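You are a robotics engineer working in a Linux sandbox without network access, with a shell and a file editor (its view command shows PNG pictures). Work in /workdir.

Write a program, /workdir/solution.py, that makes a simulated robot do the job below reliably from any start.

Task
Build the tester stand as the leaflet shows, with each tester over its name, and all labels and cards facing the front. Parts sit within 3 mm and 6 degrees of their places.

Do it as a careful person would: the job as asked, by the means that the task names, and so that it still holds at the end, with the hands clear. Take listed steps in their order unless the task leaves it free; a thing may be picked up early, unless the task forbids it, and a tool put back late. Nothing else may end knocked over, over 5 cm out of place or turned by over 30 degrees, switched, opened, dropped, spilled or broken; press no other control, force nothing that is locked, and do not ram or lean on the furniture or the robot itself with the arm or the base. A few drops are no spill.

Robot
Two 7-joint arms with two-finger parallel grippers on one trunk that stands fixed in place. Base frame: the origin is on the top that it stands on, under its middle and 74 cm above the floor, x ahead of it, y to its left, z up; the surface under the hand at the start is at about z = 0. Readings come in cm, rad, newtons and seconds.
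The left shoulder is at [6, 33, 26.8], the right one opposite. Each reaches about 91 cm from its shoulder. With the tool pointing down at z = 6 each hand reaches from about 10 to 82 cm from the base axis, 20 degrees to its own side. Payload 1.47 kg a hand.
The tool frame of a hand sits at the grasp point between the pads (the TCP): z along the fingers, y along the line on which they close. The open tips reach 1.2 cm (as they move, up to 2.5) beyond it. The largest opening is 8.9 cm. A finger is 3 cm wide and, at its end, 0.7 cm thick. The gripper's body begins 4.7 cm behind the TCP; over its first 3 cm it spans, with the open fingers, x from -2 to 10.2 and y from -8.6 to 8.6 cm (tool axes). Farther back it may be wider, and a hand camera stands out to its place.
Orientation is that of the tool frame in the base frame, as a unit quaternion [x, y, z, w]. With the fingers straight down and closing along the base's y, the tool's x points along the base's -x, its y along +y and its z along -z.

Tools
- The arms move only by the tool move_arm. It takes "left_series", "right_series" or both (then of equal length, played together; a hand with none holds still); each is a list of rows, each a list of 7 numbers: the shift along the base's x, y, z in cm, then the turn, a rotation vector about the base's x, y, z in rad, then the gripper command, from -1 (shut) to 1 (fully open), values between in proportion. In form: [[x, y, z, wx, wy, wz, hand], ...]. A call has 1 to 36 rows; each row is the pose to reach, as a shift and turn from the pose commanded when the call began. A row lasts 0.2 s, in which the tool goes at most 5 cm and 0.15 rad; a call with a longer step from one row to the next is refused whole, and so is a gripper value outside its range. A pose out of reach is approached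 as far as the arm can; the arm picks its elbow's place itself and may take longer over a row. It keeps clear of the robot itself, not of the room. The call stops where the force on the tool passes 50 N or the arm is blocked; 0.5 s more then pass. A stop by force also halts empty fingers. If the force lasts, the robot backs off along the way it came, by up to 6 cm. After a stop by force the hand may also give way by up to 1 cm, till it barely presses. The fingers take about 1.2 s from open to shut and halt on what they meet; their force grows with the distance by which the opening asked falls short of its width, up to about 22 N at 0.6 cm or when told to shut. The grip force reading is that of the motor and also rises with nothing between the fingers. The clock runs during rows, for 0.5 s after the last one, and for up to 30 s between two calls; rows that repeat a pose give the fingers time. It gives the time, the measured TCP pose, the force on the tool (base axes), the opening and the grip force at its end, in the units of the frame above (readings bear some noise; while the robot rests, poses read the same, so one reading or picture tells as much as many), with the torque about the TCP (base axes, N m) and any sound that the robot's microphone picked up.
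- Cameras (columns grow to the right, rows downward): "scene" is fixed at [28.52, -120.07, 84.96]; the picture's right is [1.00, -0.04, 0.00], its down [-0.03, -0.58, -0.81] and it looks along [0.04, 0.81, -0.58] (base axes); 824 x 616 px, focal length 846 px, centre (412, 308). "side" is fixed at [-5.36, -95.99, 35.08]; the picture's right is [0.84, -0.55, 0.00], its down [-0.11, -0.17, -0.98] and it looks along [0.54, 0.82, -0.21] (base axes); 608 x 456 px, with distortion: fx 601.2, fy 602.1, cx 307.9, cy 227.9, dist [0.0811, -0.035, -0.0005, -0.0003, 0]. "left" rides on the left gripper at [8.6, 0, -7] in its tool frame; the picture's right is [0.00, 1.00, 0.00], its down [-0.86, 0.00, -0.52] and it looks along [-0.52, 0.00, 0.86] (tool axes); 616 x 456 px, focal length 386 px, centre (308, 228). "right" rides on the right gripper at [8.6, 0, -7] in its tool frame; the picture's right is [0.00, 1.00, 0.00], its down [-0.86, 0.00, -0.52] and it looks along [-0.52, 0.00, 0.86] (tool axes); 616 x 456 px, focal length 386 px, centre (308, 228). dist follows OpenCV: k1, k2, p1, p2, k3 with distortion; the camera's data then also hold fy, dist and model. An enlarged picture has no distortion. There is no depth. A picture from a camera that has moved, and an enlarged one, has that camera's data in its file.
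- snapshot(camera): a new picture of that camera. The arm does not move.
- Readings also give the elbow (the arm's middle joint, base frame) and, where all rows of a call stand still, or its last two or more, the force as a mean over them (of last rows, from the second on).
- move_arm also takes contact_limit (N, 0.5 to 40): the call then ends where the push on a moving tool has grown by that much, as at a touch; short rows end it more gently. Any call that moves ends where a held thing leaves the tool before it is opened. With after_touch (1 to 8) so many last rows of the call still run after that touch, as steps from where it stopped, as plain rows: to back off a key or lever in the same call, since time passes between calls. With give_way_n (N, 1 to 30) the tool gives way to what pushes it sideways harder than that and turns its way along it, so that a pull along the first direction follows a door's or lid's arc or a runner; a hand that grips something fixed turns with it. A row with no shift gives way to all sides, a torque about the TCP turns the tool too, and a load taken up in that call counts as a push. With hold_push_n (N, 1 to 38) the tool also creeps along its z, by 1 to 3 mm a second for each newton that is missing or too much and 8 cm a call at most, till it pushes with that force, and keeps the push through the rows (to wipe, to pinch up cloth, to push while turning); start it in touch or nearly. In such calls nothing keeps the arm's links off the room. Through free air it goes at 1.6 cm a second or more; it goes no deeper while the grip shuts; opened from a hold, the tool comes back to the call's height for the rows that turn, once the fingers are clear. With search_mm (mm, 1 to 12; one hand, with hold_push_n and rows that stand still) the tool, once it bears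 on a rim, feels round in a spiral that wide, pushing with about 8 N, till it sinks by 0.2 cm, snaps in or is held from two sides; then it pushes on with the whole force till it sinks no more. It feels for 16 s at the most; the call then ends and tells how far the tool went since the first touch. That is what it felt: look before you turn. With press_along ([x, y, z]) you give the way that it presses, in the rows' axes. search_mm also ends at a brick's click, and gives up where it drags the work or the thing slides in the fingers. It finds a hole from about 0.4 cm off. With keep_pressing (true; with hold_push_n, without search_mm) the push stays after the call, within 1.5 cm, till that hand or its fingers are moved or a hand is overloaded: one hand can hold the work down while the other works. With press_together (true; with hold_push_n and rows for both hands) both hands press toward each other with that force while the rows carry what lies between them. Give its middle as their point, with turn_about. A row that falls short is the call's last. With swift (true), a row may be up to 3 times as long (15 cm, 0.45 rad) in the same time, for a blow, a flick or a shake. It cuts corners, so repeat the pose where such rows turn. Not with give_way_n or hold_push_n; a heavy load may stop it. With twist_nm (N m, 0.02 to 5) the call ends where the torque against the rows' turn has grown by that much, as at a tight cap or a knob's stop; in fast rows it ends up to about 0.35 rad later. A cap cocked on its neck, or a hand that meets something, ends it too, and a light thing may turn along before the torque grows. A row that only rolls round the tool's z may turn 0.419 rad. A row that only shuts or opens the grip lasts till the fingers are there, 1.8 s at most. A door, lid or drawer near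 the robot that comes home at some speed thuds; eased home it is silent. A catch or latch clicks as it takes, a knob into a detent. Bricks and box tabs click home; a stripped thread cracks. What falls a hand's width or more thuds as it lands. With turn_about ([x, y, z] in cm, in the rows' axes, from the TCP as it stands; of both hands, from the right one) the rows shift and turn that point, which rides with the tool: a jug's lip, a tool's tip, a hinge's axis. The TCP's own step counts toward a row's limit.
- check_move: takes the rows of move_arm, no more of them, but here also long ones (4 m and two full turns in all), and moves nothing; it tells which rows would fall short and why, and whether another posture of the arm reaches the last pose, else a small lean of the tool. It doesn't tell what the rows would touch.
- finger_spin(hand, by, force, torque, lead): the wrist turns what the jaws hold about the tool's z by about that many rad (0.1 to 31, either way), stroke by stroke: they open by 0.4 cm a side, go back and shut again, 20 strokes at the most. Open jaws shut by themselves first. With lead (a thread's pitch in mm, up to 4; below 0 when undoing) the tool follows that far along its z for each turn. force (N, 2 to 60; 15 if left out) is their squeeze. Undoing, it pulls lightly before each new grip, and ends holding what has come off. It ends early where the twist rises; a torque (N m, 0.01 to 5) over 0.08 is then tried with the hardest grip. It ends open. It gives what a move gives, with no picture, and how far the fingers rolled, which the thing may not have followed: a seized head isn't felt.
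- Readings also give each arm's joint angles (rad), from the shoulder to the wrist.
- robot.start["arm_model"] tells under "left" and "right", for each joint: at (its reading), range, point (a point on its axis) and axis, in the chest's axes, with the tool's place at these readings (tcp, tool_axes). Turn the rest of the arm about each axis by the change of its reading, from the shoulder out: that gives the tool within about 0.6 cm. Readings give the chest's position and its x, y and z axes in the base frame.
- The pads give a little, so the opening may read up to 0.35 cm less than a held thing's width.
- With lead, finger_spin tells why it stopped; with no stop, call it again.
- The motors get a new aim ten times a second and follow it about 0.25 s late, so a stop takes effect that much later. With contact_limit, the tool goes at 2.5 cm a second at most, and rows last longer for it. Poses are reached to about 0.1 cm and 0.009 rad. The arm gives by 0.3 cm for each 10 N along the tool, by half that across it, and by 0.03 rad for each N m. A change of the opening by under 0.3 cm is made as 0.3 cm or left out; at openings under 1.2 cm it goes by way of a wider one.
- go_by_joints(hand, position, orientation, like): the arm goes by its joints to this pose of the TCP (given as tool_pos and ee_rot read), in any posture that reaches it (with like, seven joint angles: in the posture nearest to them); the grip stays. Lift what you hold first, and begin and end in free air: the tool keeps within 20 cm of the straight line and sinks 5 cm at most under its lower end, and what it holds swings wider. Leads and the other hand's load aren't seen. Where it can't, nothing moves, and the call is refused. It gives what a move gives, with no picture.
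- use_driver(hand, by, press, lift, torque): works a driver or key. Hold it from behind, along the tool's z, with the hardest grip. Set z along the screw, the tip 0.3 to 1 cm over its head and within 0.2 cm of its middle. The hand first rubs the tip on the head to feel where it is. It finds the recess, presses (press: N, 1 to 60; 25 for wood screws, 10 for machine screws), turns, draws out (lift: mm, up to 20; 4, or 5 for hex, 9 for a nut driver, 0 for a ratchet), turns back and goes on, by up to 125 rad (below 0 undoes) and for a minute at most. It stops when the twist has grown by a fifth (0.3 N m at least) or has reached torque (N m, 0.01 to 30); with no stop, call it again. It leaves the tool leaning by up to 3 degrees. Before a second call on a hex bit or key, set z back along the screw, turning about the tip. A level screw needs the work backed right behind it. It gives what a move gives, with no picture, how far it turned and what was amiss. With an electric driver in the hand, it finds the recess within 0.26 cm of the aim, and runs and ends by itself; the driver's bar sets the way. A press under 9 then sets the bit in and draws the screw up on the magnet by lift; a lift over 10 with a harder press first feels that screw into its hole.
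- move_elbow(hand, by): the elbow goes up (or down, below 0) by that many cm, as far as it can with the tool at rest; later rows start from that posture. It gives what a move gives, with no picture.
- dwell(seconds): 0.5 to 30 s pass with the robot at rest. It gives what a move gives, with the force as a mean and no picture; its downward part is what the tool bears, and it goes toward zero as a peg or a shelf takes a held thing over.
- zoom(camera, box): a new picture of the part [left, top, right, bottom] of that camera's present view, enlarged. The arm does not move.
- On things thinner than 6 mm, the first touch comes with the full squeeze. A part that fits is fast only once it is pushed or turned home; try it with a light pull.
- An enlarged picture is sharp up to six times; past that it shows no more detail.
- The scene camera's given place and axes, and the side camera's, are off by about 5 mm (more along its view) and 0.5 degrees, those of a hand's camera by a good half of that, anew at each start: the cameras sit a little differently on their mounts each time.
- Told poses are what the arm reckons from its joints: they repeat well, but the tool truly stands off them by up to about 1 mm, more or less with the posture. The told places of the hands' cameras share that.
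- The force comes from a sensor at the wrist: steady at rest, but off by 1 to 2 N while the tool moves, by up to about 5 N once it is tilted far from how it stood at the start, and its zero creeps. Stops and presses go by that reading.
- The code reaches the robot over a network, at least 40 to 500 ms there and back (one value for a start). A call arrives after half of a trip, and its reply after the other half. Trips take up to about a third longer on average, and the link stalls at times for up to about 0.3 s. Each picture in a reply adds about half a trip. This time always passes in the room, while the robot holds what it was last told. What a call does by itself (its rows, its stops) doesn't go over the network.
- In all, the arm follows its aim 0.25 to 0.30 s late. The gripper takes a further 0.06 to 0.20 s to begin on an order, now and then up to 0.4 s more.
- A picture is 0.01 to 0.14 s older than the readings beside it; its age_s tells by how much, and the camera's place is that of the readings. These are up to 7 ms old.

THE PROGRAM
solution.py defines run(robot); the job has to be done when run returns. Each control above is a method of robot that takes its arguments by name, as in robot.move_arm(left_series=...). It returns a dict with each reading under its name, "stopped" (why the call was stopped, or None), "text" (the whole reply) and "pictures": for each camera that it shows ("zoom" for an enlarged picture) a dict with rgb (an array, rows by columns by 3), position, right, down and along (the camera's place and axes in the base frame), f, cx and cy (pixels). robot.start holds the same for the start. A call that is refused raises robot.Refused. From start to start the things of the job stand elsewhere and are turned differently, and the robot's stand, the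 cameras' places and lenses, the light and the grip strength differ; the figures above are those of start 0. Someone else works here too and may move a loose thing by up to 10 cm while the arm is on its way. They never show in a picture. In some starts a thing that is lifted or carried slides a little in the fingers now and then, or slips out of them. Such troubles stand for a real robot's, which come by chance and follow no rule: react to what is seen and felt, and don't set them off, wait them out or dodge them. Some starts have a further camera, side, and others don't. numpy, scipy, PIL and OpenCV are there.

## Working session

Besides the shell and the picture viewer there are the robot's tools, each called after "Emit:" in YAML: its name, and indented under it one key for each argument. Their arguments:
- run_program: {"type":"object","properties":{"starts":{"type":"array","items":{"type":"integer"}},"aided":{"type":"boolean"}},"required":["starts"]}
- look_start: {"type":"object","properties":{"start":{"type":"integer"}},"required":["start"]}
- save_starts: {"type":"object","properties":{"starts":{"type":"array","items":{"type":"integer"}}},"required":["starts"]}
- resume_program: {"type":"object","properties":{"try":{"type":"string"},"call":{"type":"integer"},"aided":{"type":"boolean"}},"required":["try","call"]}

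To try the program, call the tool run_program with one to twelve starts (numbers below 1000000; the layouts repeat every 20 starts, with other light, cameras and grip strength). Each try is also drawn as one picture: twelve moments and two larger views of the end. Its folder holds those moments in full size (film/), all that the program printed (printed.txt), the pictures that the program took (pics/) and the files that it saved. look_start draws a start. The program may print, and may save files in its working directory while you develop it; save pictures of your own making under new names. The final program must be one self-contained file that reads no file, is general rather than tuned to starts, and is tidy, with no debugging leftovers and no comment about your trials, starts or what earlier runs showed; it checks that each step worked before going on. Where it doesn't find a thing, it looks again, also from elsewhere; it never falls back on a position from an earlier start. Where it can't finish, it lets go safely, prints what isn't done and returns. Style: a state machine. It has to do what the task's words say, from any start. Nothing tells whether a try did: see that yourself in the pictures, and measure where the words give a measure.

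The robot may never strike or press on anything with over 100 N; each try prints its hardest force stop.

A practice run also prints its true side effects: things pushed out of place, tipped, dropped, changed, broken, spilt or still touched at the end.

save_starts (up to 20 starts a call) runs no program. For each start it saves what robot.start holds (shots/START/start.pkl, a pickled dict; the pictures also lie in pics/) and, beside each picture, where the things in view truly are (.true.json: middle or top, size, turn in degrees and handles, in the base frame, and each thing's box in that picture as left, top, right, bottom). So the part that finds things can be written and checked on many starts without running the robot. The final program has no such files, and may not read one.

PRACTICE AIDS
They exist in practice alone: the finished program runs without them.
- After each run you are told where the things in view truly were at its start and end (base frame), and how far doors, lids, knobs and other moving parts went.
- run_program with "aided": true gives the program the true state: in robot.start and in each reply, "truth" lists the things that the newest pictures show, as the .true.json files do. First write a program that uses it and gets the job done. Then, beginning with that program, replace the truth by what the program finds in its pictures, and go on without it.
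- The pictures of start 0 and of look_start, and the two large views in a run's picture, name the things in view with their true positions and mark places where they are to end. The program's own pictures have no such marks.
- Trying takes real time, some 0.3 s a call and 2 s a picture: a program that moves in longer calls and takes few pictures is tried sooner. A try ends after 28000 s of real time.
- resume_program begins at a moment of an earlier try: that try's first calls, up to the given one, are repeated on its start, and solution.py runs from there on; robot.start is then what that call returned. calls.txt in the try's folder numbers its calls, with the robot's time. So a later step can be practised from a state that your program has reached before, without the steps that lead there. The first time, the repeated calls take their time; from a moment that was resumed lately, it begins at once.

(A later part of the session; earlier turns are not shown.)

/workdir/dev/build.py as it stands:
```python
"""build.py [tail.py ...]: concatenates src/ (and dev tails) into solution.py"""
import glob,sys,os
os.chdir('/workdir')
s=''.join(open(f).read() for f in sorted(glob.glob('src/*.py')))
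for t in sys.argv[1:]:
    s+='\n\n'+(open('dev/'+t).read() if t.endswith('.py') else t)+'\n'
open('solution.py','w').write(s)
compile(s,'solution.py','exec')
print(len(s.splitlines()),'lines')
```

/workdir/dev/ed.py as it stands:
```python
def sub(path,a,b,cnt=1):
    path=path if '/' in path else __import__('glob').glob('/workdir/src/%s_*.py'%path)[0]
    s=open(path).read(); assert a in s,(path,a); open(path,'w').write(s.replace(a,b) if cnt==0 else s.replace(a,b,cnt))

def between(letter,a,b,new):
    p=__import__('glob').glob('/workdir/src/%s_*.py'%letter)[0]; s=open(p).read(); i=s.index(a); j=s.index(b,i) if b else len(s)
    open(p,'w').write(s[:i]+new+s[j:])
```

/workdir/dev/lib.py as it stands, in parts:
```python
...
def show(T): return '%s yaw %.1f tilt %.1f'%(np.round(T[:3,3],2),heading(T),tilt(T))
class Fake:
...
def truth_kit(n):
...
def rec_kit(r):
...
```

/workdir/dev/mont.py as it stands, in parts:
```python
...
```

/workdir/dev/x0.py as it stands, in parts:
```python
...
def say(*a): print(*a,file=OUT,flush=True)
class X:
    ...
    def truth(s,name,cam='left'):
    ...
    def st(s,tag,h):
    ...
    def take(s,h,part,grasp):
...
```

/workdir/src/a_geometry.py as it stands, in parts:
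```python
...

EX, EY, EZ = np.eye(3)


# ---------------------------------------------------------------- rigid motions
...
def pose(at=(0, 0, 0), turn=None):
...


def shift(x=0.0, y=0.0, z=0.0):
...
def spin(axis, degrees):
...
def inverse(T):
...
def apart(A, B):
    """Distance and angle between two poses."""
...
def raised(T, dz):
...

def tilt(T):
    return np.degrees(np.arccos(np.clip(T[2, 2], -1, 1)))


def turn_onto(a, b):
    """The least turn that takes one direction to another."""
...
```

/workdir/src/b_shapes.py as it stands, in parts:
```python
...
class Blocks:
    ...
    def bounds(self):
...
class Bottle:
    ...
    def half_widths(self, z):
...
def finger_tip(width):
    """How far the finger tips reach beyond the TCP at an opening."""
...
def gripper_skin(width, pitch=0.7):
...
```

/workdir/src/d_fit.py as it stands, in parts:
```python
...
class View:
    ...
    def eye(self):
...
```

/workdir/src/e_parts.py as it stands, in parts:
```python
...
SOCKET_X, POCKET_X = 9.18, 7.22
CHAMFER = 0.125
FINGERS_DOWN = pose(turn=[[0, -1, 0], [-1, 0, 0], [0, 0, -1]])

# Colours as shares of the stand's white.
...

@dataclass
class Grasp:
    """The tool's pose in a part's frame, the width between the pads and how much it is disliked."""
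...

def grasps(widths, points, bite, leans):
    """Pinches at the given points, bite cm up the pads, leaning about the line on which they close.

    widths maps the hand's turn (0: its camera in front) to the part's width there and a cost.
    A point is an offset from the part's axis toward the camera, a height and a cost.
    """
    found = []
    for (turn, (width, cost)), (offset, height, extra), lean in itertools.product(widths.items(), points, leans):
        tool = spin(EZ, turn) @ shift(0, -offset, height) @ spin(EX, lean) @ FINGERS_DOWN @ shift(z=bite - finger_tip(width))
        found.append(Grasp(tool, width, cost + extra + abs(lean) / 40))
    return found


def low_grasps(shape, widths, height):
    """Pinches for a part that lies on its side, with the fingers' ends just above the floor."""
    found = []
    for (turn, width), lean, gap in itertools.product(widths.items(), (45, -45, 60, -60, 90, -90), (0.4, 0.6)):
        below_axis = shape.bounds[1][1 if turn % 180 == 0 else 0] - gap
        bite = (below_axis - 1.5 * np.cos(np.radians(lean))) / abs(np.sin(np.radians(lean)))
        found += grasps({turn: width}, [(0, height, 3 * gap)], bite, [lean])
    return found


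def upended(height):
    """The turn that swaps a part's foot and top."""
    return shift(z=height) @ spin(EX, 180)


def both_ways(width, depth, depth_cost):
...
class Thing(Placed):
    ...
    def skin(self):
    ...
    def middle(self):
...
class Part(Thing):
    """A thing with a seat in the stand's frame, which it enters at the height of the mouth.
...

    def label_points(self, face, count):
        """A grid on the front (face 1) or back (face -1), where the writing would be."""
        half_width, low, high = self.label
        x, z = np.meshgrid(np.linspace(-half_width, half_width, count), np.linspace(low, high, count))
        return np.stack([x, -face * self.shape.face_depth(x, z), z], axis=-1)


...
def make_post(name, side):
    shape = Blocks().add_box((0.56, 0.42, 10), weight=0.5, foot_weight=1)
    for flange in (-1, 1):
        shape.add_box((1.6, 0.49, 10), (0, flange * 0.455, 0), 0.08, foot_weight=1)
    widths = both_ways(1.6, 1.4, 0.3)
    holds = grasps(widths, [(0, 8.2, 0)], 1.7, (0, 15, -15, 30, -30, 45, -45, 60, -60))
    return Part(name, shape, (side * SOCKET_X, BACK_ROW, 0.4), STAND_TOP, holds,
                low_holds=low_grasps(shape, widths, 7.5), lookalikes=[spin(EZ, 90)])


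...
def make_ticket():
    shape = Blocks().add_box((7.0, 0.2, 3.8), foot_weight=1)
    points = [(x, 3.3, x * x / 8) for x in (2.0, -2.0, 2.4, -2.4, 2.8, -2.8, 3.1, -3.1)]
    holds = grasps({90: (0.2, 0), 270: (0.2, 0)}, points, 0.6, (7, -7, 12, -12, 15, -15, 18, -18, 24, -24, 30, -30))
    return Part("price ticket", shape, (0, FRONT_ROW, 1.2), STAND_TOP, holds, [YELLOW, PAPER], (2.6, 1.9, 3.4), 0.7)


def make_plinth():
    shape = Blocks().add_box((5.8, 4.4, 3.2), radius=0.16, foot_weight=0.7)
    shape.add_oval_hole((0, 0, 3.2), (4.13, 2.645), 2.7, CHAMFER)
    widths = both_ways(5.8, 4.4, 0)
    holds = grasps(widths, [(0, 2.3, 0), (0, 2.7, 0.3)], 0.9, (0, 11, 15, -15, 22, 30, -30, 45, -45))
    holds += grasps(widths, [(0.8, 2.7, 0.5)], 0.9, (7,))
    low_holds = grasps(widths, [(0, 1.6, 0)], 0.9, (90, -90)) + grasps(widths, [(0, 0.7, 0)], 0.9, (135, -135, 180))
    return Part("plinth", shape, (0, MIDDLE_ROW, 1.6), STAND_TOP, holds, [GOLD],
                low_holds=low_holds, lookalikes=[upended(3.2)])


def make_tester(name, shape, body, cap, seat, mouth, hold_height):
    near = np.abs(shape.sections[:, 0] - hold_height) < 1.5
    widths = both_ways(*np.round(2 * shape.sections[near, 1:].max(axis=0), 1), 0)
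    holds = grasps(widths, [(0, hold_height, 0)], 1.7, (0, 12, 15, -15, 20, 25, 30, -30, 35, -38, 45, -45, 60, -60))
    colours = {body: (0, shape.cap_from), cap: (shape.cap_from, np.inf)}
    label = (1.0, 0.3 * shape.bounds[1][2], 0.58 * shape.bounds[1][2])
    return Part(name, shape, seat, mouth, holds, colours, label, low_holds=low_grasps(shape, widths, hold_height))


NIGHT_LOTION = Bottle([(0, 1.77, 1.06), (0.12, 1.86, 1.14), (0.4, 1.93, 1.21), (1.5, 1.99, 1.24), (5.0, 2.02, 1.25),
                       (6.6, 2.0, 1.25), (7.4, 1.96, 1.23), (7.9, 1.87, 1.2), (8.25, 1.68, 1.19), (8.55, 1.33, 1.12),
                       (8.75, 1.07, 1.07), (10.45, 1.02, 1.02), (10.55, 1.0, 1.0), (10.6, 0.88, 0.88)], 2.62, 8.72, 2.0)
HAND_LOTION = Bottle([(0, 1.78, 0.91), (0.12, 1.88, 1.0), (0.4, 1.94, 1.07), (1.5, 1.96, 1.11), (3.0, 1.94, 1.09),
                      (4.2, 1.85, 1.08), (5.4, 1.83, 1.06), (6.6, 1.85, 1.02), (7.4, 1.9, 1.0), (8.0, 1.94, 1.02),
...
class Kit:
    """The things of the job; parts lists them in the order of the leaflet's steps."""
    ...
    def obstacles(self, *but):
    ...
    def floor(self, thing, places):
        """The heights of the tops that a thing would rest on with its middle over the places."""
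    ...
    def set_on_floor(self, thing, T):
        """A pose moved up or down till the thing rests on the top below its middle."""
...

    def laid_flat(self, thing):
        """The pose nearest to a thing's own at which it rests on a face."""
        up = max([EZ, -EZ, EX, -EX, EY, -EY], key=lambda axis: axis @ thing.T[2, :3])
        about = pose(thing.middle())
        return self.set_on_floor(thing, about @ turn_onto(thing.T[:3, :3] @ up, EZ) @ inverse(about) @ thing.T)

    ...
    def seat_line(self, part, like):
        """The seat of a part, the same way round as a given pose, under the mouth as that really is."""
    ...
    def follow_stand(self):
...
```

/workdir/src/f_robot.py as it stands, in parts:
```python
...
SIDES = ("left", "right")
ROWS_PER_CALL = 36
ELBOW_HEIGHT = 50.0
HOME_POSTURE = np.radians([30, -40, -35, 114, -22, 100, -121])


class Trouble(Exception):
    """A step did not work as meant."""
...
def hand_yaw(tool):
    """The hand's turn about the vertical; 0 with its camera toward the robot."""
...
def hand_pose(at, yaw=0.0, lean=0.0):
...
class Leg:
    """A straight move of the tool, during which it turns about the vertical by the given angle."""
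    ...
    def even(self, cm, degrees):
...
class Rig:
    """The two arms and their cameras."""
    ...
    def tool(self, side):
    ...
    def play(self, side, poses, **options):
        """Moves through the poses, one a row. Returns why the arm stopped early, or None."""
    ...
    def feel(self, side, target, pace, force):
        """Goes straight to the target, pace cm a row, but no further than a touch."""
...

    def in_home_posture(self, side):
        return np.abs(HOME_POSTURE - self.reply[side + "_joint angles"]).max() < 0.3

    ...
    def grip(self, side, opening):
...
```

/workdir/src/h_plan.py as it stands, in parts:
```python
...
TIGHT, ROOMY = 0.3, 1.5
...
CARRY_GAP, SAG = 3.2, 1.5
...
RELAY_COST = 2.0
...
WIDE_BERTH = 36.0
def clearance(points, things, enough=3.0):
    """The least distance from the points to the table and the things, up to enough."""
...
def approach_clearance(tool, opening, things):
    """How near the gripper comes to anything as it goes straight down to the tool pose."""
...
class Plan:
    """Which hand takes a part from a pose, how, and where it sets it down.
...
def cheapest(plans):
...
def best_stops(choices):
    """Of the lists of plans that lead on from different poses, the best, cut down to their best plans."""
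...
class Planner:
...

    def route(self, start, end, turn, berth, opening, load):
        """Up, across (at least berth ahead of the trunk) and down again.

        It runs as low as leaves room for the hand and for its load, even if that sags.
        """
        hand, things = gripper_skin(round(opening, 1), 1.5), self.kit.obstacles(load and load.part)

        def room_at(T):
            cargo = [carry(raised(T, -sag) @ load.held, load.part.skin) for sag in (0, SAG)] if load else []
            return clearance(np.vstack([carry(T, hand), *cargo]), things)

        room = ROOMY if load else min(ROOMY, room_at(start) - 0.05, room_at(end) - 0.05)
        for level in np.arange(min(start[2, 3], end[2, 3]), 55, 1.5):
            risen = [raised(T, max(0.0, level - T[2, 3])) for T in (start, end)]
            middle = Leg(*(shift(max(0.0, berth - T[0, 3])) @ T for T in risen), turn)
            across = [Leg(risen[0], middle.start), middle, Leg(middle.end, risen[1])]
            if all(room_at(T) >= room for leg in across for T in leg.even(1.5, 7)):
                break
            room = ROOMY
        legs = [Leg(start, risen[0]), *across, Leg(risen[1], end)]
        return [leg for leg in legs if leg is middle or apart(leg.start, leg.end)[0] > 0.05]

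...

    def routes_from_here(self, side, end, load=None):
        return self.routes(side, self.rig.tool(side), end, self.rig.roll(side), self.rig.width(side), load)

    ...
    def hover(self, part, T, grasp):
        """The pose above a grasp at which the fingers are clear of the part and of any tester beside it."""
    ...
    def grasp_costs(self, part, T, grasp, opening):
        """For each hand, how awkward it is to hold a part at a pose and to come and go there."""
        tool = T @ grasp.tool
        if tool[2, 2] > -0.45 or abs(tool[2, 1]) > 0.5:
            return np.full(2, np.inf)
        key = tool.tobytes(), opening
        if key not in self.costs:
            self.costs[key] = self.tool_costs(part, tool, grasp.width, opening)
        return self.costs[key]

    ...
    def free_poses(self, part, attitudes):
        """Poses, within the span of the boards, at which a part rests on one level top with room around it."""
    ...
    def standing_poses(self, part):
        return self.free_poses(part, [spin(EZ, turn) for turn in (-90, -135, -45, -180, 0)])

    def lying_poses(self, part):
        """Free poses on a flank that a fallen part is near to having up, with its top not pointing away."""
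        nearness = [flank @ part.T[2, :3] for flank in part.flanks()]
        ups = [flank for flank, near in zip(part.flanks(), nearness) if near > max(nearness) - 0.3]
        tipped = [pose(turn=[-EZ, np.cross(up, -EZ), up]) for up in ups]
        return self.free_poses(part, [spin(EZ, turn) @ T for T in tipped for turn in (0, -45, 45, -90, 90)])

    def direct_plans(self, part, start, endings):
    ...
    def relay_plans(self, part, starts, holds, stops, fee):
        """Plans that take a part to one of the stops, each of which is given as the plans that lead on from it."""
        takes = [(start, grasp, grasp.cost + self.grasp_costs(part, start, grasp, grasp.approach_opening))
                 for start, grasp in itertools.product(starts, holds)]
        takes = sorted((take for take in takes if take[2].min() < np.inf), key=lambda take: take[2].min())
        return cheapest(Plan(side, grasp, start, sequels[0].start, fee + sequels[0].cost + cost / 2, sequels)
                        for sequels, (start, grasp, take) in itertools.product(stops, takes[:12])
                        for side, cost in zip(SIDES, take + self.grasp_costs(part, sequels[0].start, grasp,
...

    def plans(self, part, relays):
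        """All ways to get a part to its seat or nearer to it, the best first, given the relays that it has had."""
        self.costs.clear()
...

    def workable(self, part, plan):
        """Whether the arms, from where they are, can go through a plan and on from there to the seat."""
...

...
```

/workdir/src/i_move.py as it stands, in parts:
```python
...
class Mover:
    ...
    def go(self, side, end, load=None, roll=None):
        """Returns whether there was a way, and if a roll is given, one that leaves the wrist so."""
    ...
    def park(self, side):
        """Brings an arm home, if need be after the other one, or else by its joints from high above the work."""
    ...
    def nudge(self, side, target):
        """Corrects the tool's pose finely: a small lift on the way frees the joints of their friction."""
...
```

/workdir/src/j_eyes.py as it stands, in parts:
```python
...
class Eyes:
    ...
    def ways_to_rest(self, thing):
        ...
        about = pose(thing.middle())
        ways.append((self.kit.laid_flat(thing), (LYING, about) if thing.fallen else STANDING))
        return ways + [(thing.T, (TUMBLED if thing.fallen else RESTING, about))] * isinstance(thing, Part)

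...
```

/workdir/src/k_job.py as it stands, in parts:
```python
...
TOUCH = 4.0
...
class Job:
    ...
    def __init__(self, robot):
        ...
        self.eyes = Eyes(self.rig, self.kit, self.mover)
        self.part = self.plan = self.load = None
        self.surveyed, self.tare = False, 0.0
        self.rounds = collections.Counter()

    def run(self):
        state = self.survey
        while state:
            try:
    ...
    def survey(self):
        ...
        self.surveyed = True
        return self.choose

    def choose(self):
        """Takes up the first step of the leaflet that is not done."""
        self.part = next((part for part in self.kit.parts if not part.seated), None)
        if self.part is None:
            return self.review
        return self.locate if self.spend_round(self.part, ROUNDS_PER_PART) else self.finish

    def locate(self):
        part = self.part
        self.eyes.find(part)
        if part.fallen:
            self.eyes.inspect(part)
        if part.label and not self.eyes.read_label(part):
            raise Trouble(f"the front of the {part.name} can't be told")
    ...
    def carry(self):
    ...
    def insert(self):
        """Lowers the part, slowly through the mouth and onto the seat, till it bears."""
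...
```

```bash
cd /workdir; cat > dev/x2.py <<'E'
def run(robot):
    x=X(robot,0); rig=x.rig
    for s in SIDES: x.mv.park(s)
    for h,t,g,T in (('left',x.kit.ticket,grasps({90:(0.2,0)},[(0,3.3,0)],.6,[0])[0],raised(shift(21,14)@spin(EZ,-90)@spin(EX,25),.8)),
                  ('right',x.kit.testers[2],grasps({0:(3.9,0)},[(0,7.6,0)],1.7,[0])[0],raised(shift(20,-12)@spin(EZ,-180)@spin(EX,35),.8))):
        load=x.take(h,t,g)
        assert x.mv.go(h,raised(T,3)@inverse(load.held),load); rig.feel(h,T@inverse(load.held),.3,3); rig.grip(h,7.); load=None
        t.known=False
        rig.feel(h,raised(rig.tool(h),12),.5,8); rig.grip(h,0.)
        for push,d,turn,lean in ((2,(-2,-4),0,0),(4,(1,-4),0,0),(4,(0,3),30,0),(4,(0,3),0,25)):
            tr=x.truth(t.name,h); say(tr['centre'],tr['yaw'],tr['tilt'])
            c=np.array(tr['centre']); top=tr['foot_top_z'][1]; yaw=(tr['yaw']+90*(h=='right')+90)%180-90
            def at(z): return shift(c[0],c[1],top+z+1.5*np.sin(np.radians(lean)))@hand_pose((0,0,0),yaw,lean)@shift(z=-finger_tip(0))
            if not x.mv.go(h,at(8)): say('no way'); continue
            rig.feel(h,at(1),.5,4); rig.feel(h,at(-.5),.1,2); x.st('touch',h)
            here=rig.tool(h); end=shift(*d)@pose(here[:3,3])@spin(EZ,turn)@pose(turn=here[:3,:3])
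            say('want',d,turn,'push',push,'lean',lean,rig.play(h,Leg(here,end).even(.5,4),hold_push_n=push,**({'press_along':[0,0,-1]} if lean else {}))); x.st('dragged',h)
            rig.feel(h,raised(rig.tool(h),8),.5,10)
        tr=x.truth(t.name,h); say(tr['centre'],tr['yaw'],tr['tilt'])
        x.mv.park(h)
E
python3 dev/build.py x0.py x2.py
```

```text
2258 lines
```

Emit:
run_program:
  starts: [0]
  aided: true

```text
start 0: the program ran to its end; ended at 226 s after 97 calls; force stops 0; side effects: none; picture: runs/027_start0/film.png
truly, at the start (base frame, cm): tester stand middle [27.4, -1.3, 1.2], turned -88.0 degrees; plinth middle [25.0, -17.7, 2.2], turned -179.0 degrees; night lotion tester middle [36.3, -28.3, 5.9], turned -90.0 degrees; hand lotion tester middle [26.7, -28.3, 5.4], turned -90.0 degrees; foot talc tester middle [36.3, -19.0, 4.8], turned -90.0 degrees; grooved post middle [31.0, 35.4, 5.8], turned -93.0 degrees; grooved post middle [30.3, 22.4, 5.8], turned -93.0 degrees; header card middle [37.3, 28.5, 9.3], turned -93.0 degrees; price ticket middle [25.4, 29.2, 2.7], turned -93.0 degrees; tester board middle [31.5, -23.5, 0.3], turned -90.0 degrees; tester stand leaflet middle [60.8, -35.9, 13.3], turned -92.0 degrees; baby t-shirt middle [54.1, 3.0, 3.8], its own corners (two of the hem, then the upper outer ends) [[49.3, -0.6, 0.6], [52.6, 0.8, 0.6], [62.3, -2.1, 1.1], [50.5, 12.2, 0.5]], the middle of its top edge [62.2, 7.5, 1.1], 24% lying open; card board middle [31.2, 28.9, 1.9], turned -93.0 degrees; linen basket middle [53.5, 4.0, 3.5], turned -90.0 degrees
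truly, at the end (base frame, cm): tester stand middle [27.4, -2.3, 1.2], turned -88.0 degrees; plinth middle [25.0, -17.7, 2.2], turned -179.0 degrees; night lotion tester middle [36.3, -28.3, 5.9], turned -90.0 degrees; hand lotion tester middle [18.6, -7.8, 1.1], turned -161.0 degrees; foot talc tester middle [36.3, -19.0, 4.8], turned -90.0 degrees; grooved post middle [31.2, 37.6, 5.8], turned -95.0 degrees; grooved post middle [30.0, 24.7, 5.8], turned -95.0 degrees; header card middle [37.3, 30.5, 9.3], turned -95.0 degrees; price ticket middle [27.9, 15.1, 0.1], turned -76.0 degrees; pump head middle [31.0, -72.0, 18.9], turned -90.0 degrees; screw collar middle [31.0, -70.0, 13.5], turned -90.0 degrees; lotion pump middle [31.0, -70.0, 12.0], turned -90.0 degrees; bulk lotion bottle middle [31.0, -70.0, 6.9], turned -90.0 degrees; card board middle [31.1, 31.1, 1.9], turned -95.0 degrees; tester stand leaflet middle [60.8, -35.9, 13.3], turned -92.0 degrees
```

```bash
cd /workdir; cat runs/027_start0/x.txt
```

```text
[18.9, 14.1, 0.1] -90.0 90
touch [18.96, 14.05, 2.46] F [0.1, -0.4, 0.7] w 0.0 gf 16.4 stopped in row 15 (left hand): the force on the tool changed by as muc 
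want (-2, -4) 0 push 2 lean 0 None
dragged [16.9, 10.13, 2.46] F [0.0, 0.0, 0.2] w 0.0 gf 16.3  
[27.3, 14.5, 0.1] -90.0 90
touch [27.35, 14.48, 2.64] F [0.3, -0.5, 0.6] w 0.0 gf 16.0 stopped in row 13 (left hand): the force on the tool changed by as muc 
want (1, -4) 0 push 4 lean 0 None
dragged [28.29, 10.54, 2.62] F [0.2, 3.8, 2.5] w 0.0 gf 15.9  
[27.6, 13.0, 0.1] -89.0 90
touch [27.6, 12.99, 2.64] F [0.0, -0.2, 0.7] w 0.0 gf 16.1 stopped in row 14 (left hand): the force on the tool changed by as muc 
want (0, 3) 30 push 4 lean 0 None
dragged [27.64, 15.98, 2.61] F [0.1, -1.9, 3.6] w 0.0 gf 16.0  
[27.9, 15.1, 0.1] -76.0 90
touch [27.62, 16.11, 7.01] F [-0.2, -0.5, 0.4] w 0.0 gf 16.0 stopped in row 3 (left hand): the force on the tool changed by as much 
want (0, 3) 0 push 4 lean 25 None
dragged [27.66, 18.98, 7.07] F [-0.1, -5.7, 3.4] w 0.0 gf 16.9  
[27.9, 15.1, 0.1] -76.0 90
[19.3, -6.4, 1.1] 173.0 91
touch [19.3, -6.42, 4.64] F [0.1, 0.1, 0.4] w 0.0 gf 14.1 stopped in row 14 (right hand): the force on the tool changed by as mu 
want (-2, -4) 0 push 2 lean 0 None
dragged [17.3, -10.4, 4.64] F [0.3, 0.0, 3.1] w 0.0 gf 16.2  
[17.6, -9.8, 1.1] 173.0 91
touch [17.62, -9.78, 4.64] F [-0.1, -0.3, 0.4] w 0.0 gf 13.1 stopped in row 14 (right hand): the force on the tool changed by as mu 
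want (1, -4) 0 push 4 lean 0 None
dragged [18.6, -13.78, 4.64] F [-0.3, 1.2, 3.0] w 0.0 gf 16.0  
[18.7, -13.7, 1.1] 173.0 91
touch [18.68, -13.71, 4.65] F [0.1, 0.1, 0.3] w 0.0 gf 13.9 stopped in row 13 (right hand): the force on the tool changed by as mu 
want (0, 3) 30 push 4 lean 0 None
dragged [18.68, -10.65, 4.63] F [0.0, -1.2, 4.7] w 0.0 gf 16.0  
[18.7, -10.7, 1.1] -161.0 91
touch [18.4, -9.68, 4.97] F [-0.1, 0.4, 0.4] w 0.0 gf 13.4 stopped in row 15 (right hand): the force on the tool changed by as mu 
want (0, 3) 0 push 4 lean 25 None
dragged [18.35, -6.7, 4.96] F [0.2, -0.8, 3.7] w 0.0 gf 16.3  
[18.6, -7.8, 1.1] -161.0 91
```

```bash
cd /workdir; cp -r src old/src_027; cat > /tmp/e.py <<'E'
import sys; sys.path.insert(0,'dev')
from ed import *
sub('a','EX, EY, EZ = np.eye(3)\n','EX, EY, EZ = np.eye(3)\nAXES = (EZ, -EZ, EX, -EX, EY, -EY)\n')
sub('a','''def tilt(T):''','''def turned(T, point, degrees):
    """A pose turned about the vertical through a point."""
    return pose(point) @ spin(EZ, degrees) @ pose(-np.asarray(point)) @ T


def uppermost(T):
    """The direction, along one of a pose's own axes, that points up most nearly."""
    return max(AXES, key=lambda axis: axis @ T[2, :3])


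def tilt(T):''')
sub('e','''        up = max([EZ, -EZ, EX, -EX, EY, -EY], key=lambda axis: axis @ thing.T[2, :3])
        about = pose(thing.middle())
        return self.set_on_floor(thing, about @ turn_onto(thing.T[:3, :3] @ up, EZ) @ inverse(about) @ thing.T)''',
'''        about = pose(carry(T, EZ * thing.height / 2))
        return self.set_on_floor(thing, about @ turn_onto(T[:3, :3] @ uppermost(T), EZ) @ inverse(about) @ T)''')
sub('e','''    def laid_flat(self, thing):
        """The pose nearest to a thing's own at which it rests on a face."""''','''    def laid_flat(self, thing, T):
        """The pose nearest to a given one at which a thing rests on a face."""''')
sub('j','self.kit.laid_flat(thing)','self.kit.laid_flat(thing, thing.T)')
between('e','def low_grasps','def upended','''def low_grasps(shape, widths, height):
    """Pinches for a part that lies on its side, with the fingers' ends just above the floor."""
    found = []
    leans = [lean * way for lean in (45, 60, 90, 115, 135) for way in (1, -1)]
    for (turn, width), lean, gap in itertools.product(widths.items(), leans, (0.4, 0.6, 0.8)):
        below_axis = shape.bounds[1][1 if turn % 180 == 0 else 0] - gap
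        bite = (below_axis - 1.5 * abs(np.cos(np.radians(lean)))) / abs(np.sin(np.radians(lean)))
        if below_axis > 0.09:
            found += grasps({turn: width}, [(0, height, 3 * gap)], bite, [lean])
    return found


''')
sub('e','low_holds=low_grasps(shape, widths, 7.5), lookalikes','low_holds=low_holds, lookalikes')
sub('e','''60, -60))
    return Part(name, shape, (side''','''60, -60))
    low_holds = [grasp for height in (5.5, 7.5, 9.0) for grasp in low_grasps(shape, widths, height)]
    return Part(name, shape, (side''')
between('e','def make_tester(','NIGHT_LOTION','''def make_tester(name, shape, body, cap, seat, mouth, hold_height):
    def widths(height):
        return both_ways(*np.round(2 * np.max(list(shape.half_widths(height + np.linspace(-1.4, 1.4, 9))), axis=1), 1), 0)

    leans = (0, 12, 15, -15, 20, 25, 30, -30, 35, -38, 45, -45, 60, -60)
    holds = grasps(widths(hold_height), [(0, hold_height, 0)], 1.7, leans)
    low_holds = [grasp for height in np.linspace(1.5, hold_height, 4) for grasp in low_grasps(shape, widths(height), height)]
    colours = {body: (0, shape.cap_from), cap: (shape.cap_from, np.inf)}
    label = (1.0, 0.3 * shape.bounds[1][2], 0.58 * shape.bounds[1][2])
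    return Part(name, shape, seat, mouth, holds, colours, label, low_holds=low_holds)


''')
E
python3 /tmp/e.py; cat > /tmp/a.py <<'E'
exec(open('/workdir/dev/lib.py').read())
k=Kit()
for p in k.parts: print(p.name,len(p.grasps),len(p.low_grasps),sorted({g.width for g in p.grasps}),sorted({g.width for g in p.low_grasps}))
rig=Rig(Fake(5)); kit=truth_kit(5); pl=Planner(rig,kit)
for part in kit.parts[:-1]: part.known=True; part.on_stand=part.seat
kit.follow_stand(); part=kit.ticket
things=kit.obstacles(part)
for drop,bite in((.7,.6),(.7,1.0),(.7,1.3),(.85,1.3)):
 print(drop,bite)
 seat=raised(kit.stand.T@part.seat,drop)
 for turn in (90,270):
  for x in (-3.1,-2.8,-2.4,2.4,2.8,3.1):
    o=[]
    for lean in (np.array([7,10,12,15,18,22])*np.sign(x)):
        g=grasps({turn:(0.2,0)},[(x,3.3,0)],bite,[lean])[0]
        tool=seat@g.tool
        cl=[(min(approach_clearance(tool,g.release_opening,[t]),clearance(carry(tool,gripper_skin(.2)),[t])),t.name) for t in things]
        c,n=min(cl); o.append('%4.1f%s'%(c,n[0]))
    print('%4.0f %4.1f'%(hand_yaw(tool),x),' '.join(o), '| take %.1f'%approach_clearance(part.T@g.tool,g.approach_opening,things))
E
python3 /tmp/a.py
```

```text
right post 36 240 [1.4, 1.6] [1.4, 1.6]
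left post 36 240 [1.4, 1.6] [1.4, 1.6]
header card 8 0 [0.3] []
plinth 76 20 [4.4, 5.8] [4.4, 5.8]
night lotion 56 480 [np.float64(2.5), np.float64(4.0)] [np.float64(2.5), np.float64(4.0)]
foot talc 56 480 [np.float64(2.6), np.float64(4.1)] [np.float64(2.5), np.float64(2.6), np.float64(4.1), np.float64(4.2), np.float64(4.3)]
hand lotion 56 480 [np.float64(2.1), np.float64(3.9)] [np.float64(2.1), np.float64(2.2), np.float64(3.7), np.float64(3.9)]
price ticket 192 0 [0.2] []
0.7 0.6
  91 -3.1 -0.1n  0.2n  0.4n  0.4h  0.1h -0.2h | take 0.9
  91 -2.8 -0.4n -0.1n  0.2n  0.4h  0.2h -0.1h | take 0.8
  91 -2.4 -0.7n -0.4n -0.2n  0.1n  0.2h -0.1h | take 0.8
  91  2.4  0.0n  0.4n  0.5p  0.5p  0.4p  0.3f | take 0.2
  91  2.8  0.4n  0.6p  0.5p  0.5f  0.2f -0.0f | take 0.1
  91  3.1  0.6p  0.6p  0.5f  0.3f  0.1f -0.1f | take 0.2
 -89 -3.1 -0.1n  0.2n  0.4n  0.3f  0.1f -0.1f | take 0.9
 -89 -2.8 -0.4n -0.1n  0.2n  0.5f  0.2f -0.0f | take 0.8
 -89 -2.4 -0.7n -0.4n -0.2n  0.1n  0.4p  0.3f | take 0.8
 -89  2.4  0.0n  0.4n  0.4h  0.1h -0.1h -0.5h | take 0.8
 -89  2.8  0.4n  0.5h  0.4h  0.1h -0.1h -0.5h | take 0.8
 -89  3.1  0.6p  0.5h  0.4h  0.1h -0.1h -0.3h | take 0.9
0.7 1.0
  91 -3.1 -0.6n -0.2n  0.1n  0.0h -0.2h -0.5h | take 0.5
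  91 -2.8 -0.8n -0.4n -0.2n  0.0h -0.2h -0.5h | take 0.5
  91 -2.4 -0.9n -0.7n -0.5n -0.1n -0.2h -0.5h | take 0.5
  91  2.4 -0.4n -0.1n  0.1n  0.1p  0.1p  0.1p | take 0.2
  91  2.8 -0.1n  0.2p  0.2p  0.2p  0.2p -0.0f | take 0.1
  91  3.1  0.2n  0.2p  0.2p  0.2f  0.0f -0.2f | take 0.2
 -89 -3.1 -0.6n -0.2n  0.1n  0.2f  0.0f -0.2f | take 0.5
 -89 -2.8 -0.8n -0.4n -0.2n  0.2p  0.2p -0.0f | take 0.5
 -89 -2.4 -0.9n -0.7n -0.5n -0.1n  0.1p  0.1p | take 0.5
 -89  2.4 -0.4n -0.1n -0.0h -0.3h -0.5h -0.8h | take 0.5
 -89  2.8 -0.1n  0.1h -0.0h -0.3h -0.5h -0.8h | take 0.5
 -89  3.1  0.2n  0.1h -0.0h -0.3h -0.5h -0.6h | take 0.5
0.7 1.3
  91 -3.1 -0.8n -0.5n -0.3n -0.3h -0.5h -0.7h | take 0.2
  91 -2.8 -1.0n -0.7n -0.5n -0.3h -0.5h -0.7h | take 0.2
  91 -2.4 -1.0n -1.0n -0.8n -0.5n -0.4h -0.7h | take 0.2
  91  2.4 -0.6n -0.3n -0.1n  0.1p  0.1p  0.1p | take 0.1
  91  2.8 -0.3n  0.0n  0.1p  0.1p  0.1p -0.0f | take 0.2
  91  3.1 -0.0n  0.1p  0.1p  0.1p -0.0f -0.2f | take 0.2
 -89 -3.1 -0.8n -0.5n -0.3n  0.1p -0.0f -0.2f | take 0.2
 -89 -2.8 -1.0n -0.7n -0.5n -0.1n  0.1p -0.0f | take 0.2
 -89 -2.4 -1.0n -1.0n -0.8n -0.5n -0.1n  0.1p | take 0.2
 -89  2.4 -0.6n -0.3n -0.3h -0.5h -0.8h -0.9h | take 0.2
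 -89  2.8 -0.3n -0.2h -0.3h -0.5h -0.8h -1.0h | take 0.2
 -89  3.1 -0.0n -0.2h -0.3h -0.5h -0.8h -0.9h | take 0.2
0.85 1.3
  91 -3.1 -0.7n -0.4n -0.1n -0.1h -0.3h -0.6h | take 0.2
  91 -2.8 -1.0n -0.6n -0.4n -0.1h -0.3h -0.6h | take 0.2
  91 -2.4 -1.0n -0.9n -0.7n -0.3n -0.3h -0.6h | take 0.2
  91  2.4 -0.5n -0.2n -0.0n  0.1p  0.1p  0.1p | take 0.1
  91  2.8 -0.2n  0.1n  0.1p  0.1p  0.1p  0.0f | take 0.2
  91  3.1  0.1n  0.1p  0.1p  0.1p  0.0f -0.2f | take 0.2
 -89 -3.1 -0.7n -0.4n -0.1n  0.1p  0.0f -0.2f | take 0.2
 -89 -2.8 -1.0n -0.6n -0.4n  0.0n  0.1p  0.0f | take 0.2
 -89 -2.4 -1.0n -0.9n -0.7n -0.3n  0.0n  0.1p | take 0.2
 -89  2.4 -0.5n -0.2n -0.2h -0.4h -0.6h -0.8h | take 0.2
 -89  2.8 -0.2n -0.0h -0.2h -0.4h -0.6h -0.9h | take 0.2
 -89  3.1  0.1n -0.0h -0.2h -0.4h -0.6h -0.7h | take 0.2
```

```bash
cd /workdir; cat > /tmp/e.py <<'E'
import sys; sys.path.insert(0,'dev')
from ed import *
between('e','    points = [(x, 3.3','    return Part("price ticket"','''    holds = [grasp for x in (2.4, -2.4, 2.8, -2.8, 3.1, -3.1) for grasp in grasps(
        {90: (0.2, 0), 270: (0.2, 0)}, [(x, 3.3, x * x / 12)], 0.6, np.sign(x) * np.array([7, 10, 12, 15, 18, 22]))]
''')
sub('e','''def grasps(widths''','''class Touch(Grasp):
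    """The two fingertips, width apart, set on a part's upper face to drag it."""

    approach_opening = release_opening = property(lambda self: self.width)


def grasps(widths''')
sub('e','''    def label_points(self''','''    def touches(self):
        """Ways to set the fingertips, one behind the other along the part, on the face that it turns up."""
        size, up = np.ptp(self.corners, axis=0), uppermost(self.T)
        along = max((axis for axis in np.eye(3) if not axis @ up), key=lambda axis: axis @ size)
        for share, way, lean in itertools.product((0, -0.22, 0.22), (1, -1), (0, -20, 20, -40, 40)):
            point = EZ * self.height / 2 + share * size * along
            near = self.skin[np.abs((self.skin - point) @ along) < 1.7] - point
            face = pose(point + up * (near @ up).max(), np.column_stack([np.cross(way * along, -up), way * along, -up]))
            tip = shift(1.5 * np.sign(lean), 0, -finger_tip(TOUCH_SPAN))
            yield Touch(face @ spin(EY, lean) @ tip, TOUCH_SPAN, 2 * abs(share) + abs(lean) / 40)

    def label_points(self''')
sub('e','CHAMFER = 0.125\n','CHAMFER = 0.125\nTOUCH_SPAN = 1.5\n')

between('h','    def route(self, start','    def routes_from_here','''    def route(self, start, end, turn, opening, load, lane=(-np.inf, np.inf)):
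        """Up, across within a lane (a range of x) and down again.

        It runs as low as leaves room for the hand and for its load, even if that sags.
        """
        hand, things = gripper_skin(round(opening, 1), 1.5), self.kit.obstacles(load and load.part)

        def room_at(T):
            cargo = [carry(raised(T, -sag) @ load.held, load.part.skin) for sag in (0, SAG)] if load else []
            return clearance(np.vstack([carry(T, hand), *cargo]), things)

        room = ROOMY if load else min(ROOMY, room_at(start) - 0.05, room_at(end) - 0.05)
        for level in np.arange(min(start[2, 3], end[2, 3]), 55, 1.5):
            risen = [raised(T, max(0.0, level - T[2, 3])) for T in (start, end)]
            middle = Leg(*(shift(np.clip(T[0, 3], *lane) - T[0, 3]) @ T for T in risen), turn)
            across = [Leg(risen[0], middle.start), middle, Leg(middle.end, risen[1])]
            if all(room_at(T) >= room for leg in across for T in leg.even(1.5, 7)):
                break
            room = ROOMY
        legs = [Leg(start, risen[0]), *across, Leg(risen[1], end)]
        return [leg for leg in legs if leg is middle or apart(leg.start, leg.end)[0] > 0.05]

    def routes(self, side, start, end, roll, opening, load=None):
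        """The ways from start to end, the likeliest first, each with the wrist's roll after it.

        A load is rather taken round the front of tall things than over them.
        """
        turns = self.turns(side, start, end, roll)
        for turn, after in turns:
            ways = [self.route(start, end, turn, opening, load)]
            if load and summit(ways[0]) > max(start[2, 3], end[2, 3]) + 3:
                ways += [self.route(start, end, turn, opening, load, (-np.inf, end[0, 3] - gap)) for gap in (3, 6, 9)]
            yield from ((legs, after) for legs in sorted(ways, key=effort))
        for turn, after in turns if min(start[0, 3], end[0, 3]) < WIDE_BERTH - 5 else ():
            yield self.route(start, end, turn, opening, load, (WIDE_BERTH, np.inf)), after

''')
sub('h','''@dataclass
class Load:''','''def summit(legs):
    return max(leg.end[2, 3] for leg in legs)


def effort(legs):
    return summit(legs) + 0.1 * sum(apart(leg.start, leg.end)[0] for leg in legs)


def points_down(tool):
    return tool[2, 2] < -0.45 and abs(tool[2, 1]) < 0.5


@dataclass
class Load:''')
sub('h','if tool[2, 2] > -0.45 or abs(tool[2, 1]) > 0.5:','if not points_down(tool):')
between('h','    def plans(self, part','    def workable','''    def drag_goals(self, part):
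        """For each way in which a part can be dragged, the pose that gives it most room, with a rating."""
        kit, things = self.kit, self.kit.obstacles(part)

        def room(T, lift):
            return clearance(carry(raised(T, lift), part.skin), things, lift)

        least = min(room(part.T, 0.3), 0.25) - 0.1
        for direction, swerve in itertools.product(range(0, 360, 30), (0, -6, 6)):
            way = (pose(spin(EZ, direction)[:3, 0] * distance) @ turned(part.T, part.middle(), swerve * distance)
                   for distance in range(1, 13))
            rated = []
            for distance, T in enumerate(itertools.takewhile(lambda T: room(T, 0.3) > least, way), 1):
                flat = kit.laid_flat(part, T)
                if distance > 1 and room(flat, 0.3) > 0.15:
                    rated.append((room(flat, 4) + room(flat, 8) - 0.2 * distance - 2 * apart(T, flat)[0], T))
            if rated:
                yield max(rated, key=lambda entry: entry[0])

    def drag_plans(self, part, onward):
        """Plans that drag a part out of a tight spot, to a pose from which onward has plans for it."""
        found = []
        touches = [(touch, touch.cost + self.grasp_costs(part, part.T, touch, touch.width)) for touch in part.touches()]
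        touches = sorted((entry for entry in touches if entry[1].min() < np.inf), key=lambda entry: entry[1].min())[:8]
        for _, goal in sorted(self.drag_goals(part), key=lambda entry: -entry[0])[:12]:
            way, sequels = Leg(part.T, goal).even(3, 20), None
            for touch, costs in touches:
                costs = costs + np.max([self.grasp_costs(part, T, touch, touch.width) for T in way], axis=0)
                if costs.min() < np.inf and sequels is None:
                    sequels = cheapest(onward(self.kit.laid_flat(part, goal)))[:6]
                found += [Plan(side, touch, part.T, goal, sequels[0].cost + cost / 2, sequels)
                          for side, cost in zip(SIDES, costs) if sequels]
        return cheapest(found)

    def plans(self, part, relays):
        """All ways to get a part to its seat or nearer to it, the best first, given the relays that it has had."""
        self.costs.clear()
        holds = part.grasps + part.low_grasps * part.fallen
        upright = [grasp for grasp in holds if points_down(grasp.tool)]
        endings, fee = self.endings(part, upright), RELAY_COST * (1 + 2 * relays)

        def alike(T):
            return [T] + [T @ upended(part.height)] * (part.reversible and part.fallen)

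        def seating(T):
            return [plan for start in alike(T) for plan in self.direct_plans(part, start, endings)]

        def erecting(T, stops):
            return seating(T) + self.relay_plans(part, alike(T), upright, stops, fee)

        limit = fee + 1 + min((put.min() for _, _, put in endings), default=0)
        yield from [plan for plan in cheapest(seating(part.T)) if plan.cost < limit][:8]
        standing = best_stops(self.direct_plans(part, T, endings[:5]) for T in self.standing_poses(part))
        yield from cheapest(erecting(part.T, standing))[:60]
        lying = best_stops(erecting(T, standing[:6]) for T in self.lying_poses(part))
        yield from self.relay_plans(part, alike(part.T), holds, lying, fee)[:30]
        yield from self.drag_plans(part, lambda T: erecting(T, standing[:6]) + self.relay_plans(
            part, alike(T), holds, lying[:6], fee))[:20]

''')
sub('h','''        return self.free_poses(part, [spin(EZ, turn) for turn in (-90, -135, -45, -180, 0)])''','''        return self.free_poses(part, [spin(EZ, turn) for turn in (-90, -135, -45, -180, 0) if part.stands_alone])''')
sub('h','''        tipped = [pose(turn=[-EZ, np.cross(up, -EZ), up]) for up in ups]''','''        tipped = [pose(turn=[-EZ, np.cross(up, -EZ), up]) for up in ups if part.fallen and part.stands_alone]''')
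sub('h','''        takes = [(start, grasp, grasp.cost + self.grasp_costs(part, start, grasp, grasp.approach_opening))
                 for start, grasp in itertools.product(starts, holds)]''','''        takes = [(start, grasp, grasp.cost + self.grasp_costs(part, start, grasp, grasp.approach_opening))
                 for start, grasp in itertools.product(starts, holds) if stops]''')

sub('k','''            return self.choose
        return self.take
''','''            return self.choose
        return self.drag if isinstance(self.plan.grasp, Touch) else self.take

    def drag(self):
        rig, part, side, plan = self.rig, self.part, self.side, self.plan
        self.mover.nudge(side, self.hover())
        touch = part.T @ plan.grasp.tool
        if rig.feel(side, raised(touch, 0.8), 0.5, TOUCH) or not rig.feel(side, raised(touch, -0.8), 0.1, TOUCH - 1):
            raise Trouble(f"the fingers missed the {part.name}")
        here, move = rig.tool(side), plan.goal @ inverse(plan.start)
        rig.rub(side, move @ here)
        part.T, part.views = rig.tool(side) @ inverse(here) @ part.T, []
        self.rise(side)
        return self.choose
''')
sub('k','''        self.load = None
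        here = rig.tool(side)
        rig.feel(side, raised(here, self.hover()[2, 3] - here[2, 3]), 0.5, TOUCH + 2)
''','''        self.load = None
        self.rise(side)

    def rise(self, side):
        here = self.rig.tool(side)
        self.rig.feel(side, raised(here, self.hover()[2, 3] - here[2, 3]), 0.5, TOUCH + 2)
''')
sub('f','''    def in_home_posture''','''    def rub(self, side, target):
        """Goes level to the target with a light push downward, in short strokes, till something holds it back."""
        for stop in Leg(self.tool(side), target).even(2.5, 20):
            here = self.tool(side)
            self.play(side, Leg(here, raised(stop, here[2, 3] - stop[2, 3])).even(0.5, 4),
                      hold_push_n=DRAG_PUSH, press_along=[0, 0, -1])
            if self.reply["stopped"] or np.linalg.norm(self.reply[side + "_contact_force"][:2]) > 2 * DRAG_PUSH:
                break

    def in_home_posture''')
sub('f','ELBOW_HEIGHT = 50.0\n','ELBOW_HEIGHT = 50.0\nDRAG_PUSH = 3.0\n')
E
python3 /tmp/e.py
cat > dev/t5.py <<'E'
"""t5.py run call: plans offline for the part last looked at before that call"""
exec(open('/workdir/dev/lib.py').read())
run,n=sys.argv[1],int(sys.argv[2])
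R=[r for r in pickle.load(open('/workdir/runs/'+run+'/rec.pkl','rb')) if r['n']<=n]; r=R[-1]
kit=rec_kit(r); part=[p for p in kit.parts if p.name==r['things'][0]][0]
for p in kit.parts:
    if apart(p.T,kit.seat_line(p,p.T))[0]<.3: p.on_stand=inverse(kit.stand.T)@p.T
rig=Rig(Fake(int(run.split('start')[1])%20)); pl=Planner(rig,kit); print(part.name,show(part.T))
def desc(p):
    g=p.grasp.tool; t=p.start@g
    return '%s %s%.1f at%.1f yaw %.0f>%.0f tilt %.0f'%(type(p.grasp).__name__,p.side[0].upper(),p.cost,g[2,3],hand_yaw(t),hand_yaw(p.goal@g),180-tilt(t))+('' if p.final else ' @'+show(p.goal)+' | '+desc(p.sequels[0]))
t0=time.time(); last=None; k=0
for i,p in enumerate(pl.plans(part,0)):
    key=type(p.grasp),p.final,p.final or tilt(p.goal)>20
    k=k+1 if key==last else 0; last=key
    if k<2: print(i,'%.0fs'%(time.time()-t0),desc(p))
print('end %.0fs'%(time.time()-t0))
E
python3 dev/t5.py 023_start33 661
```

```text
hand lotion [ 24.72 -11.14   1.22] yaw 80.4 tilt 90.8
end 42s
```

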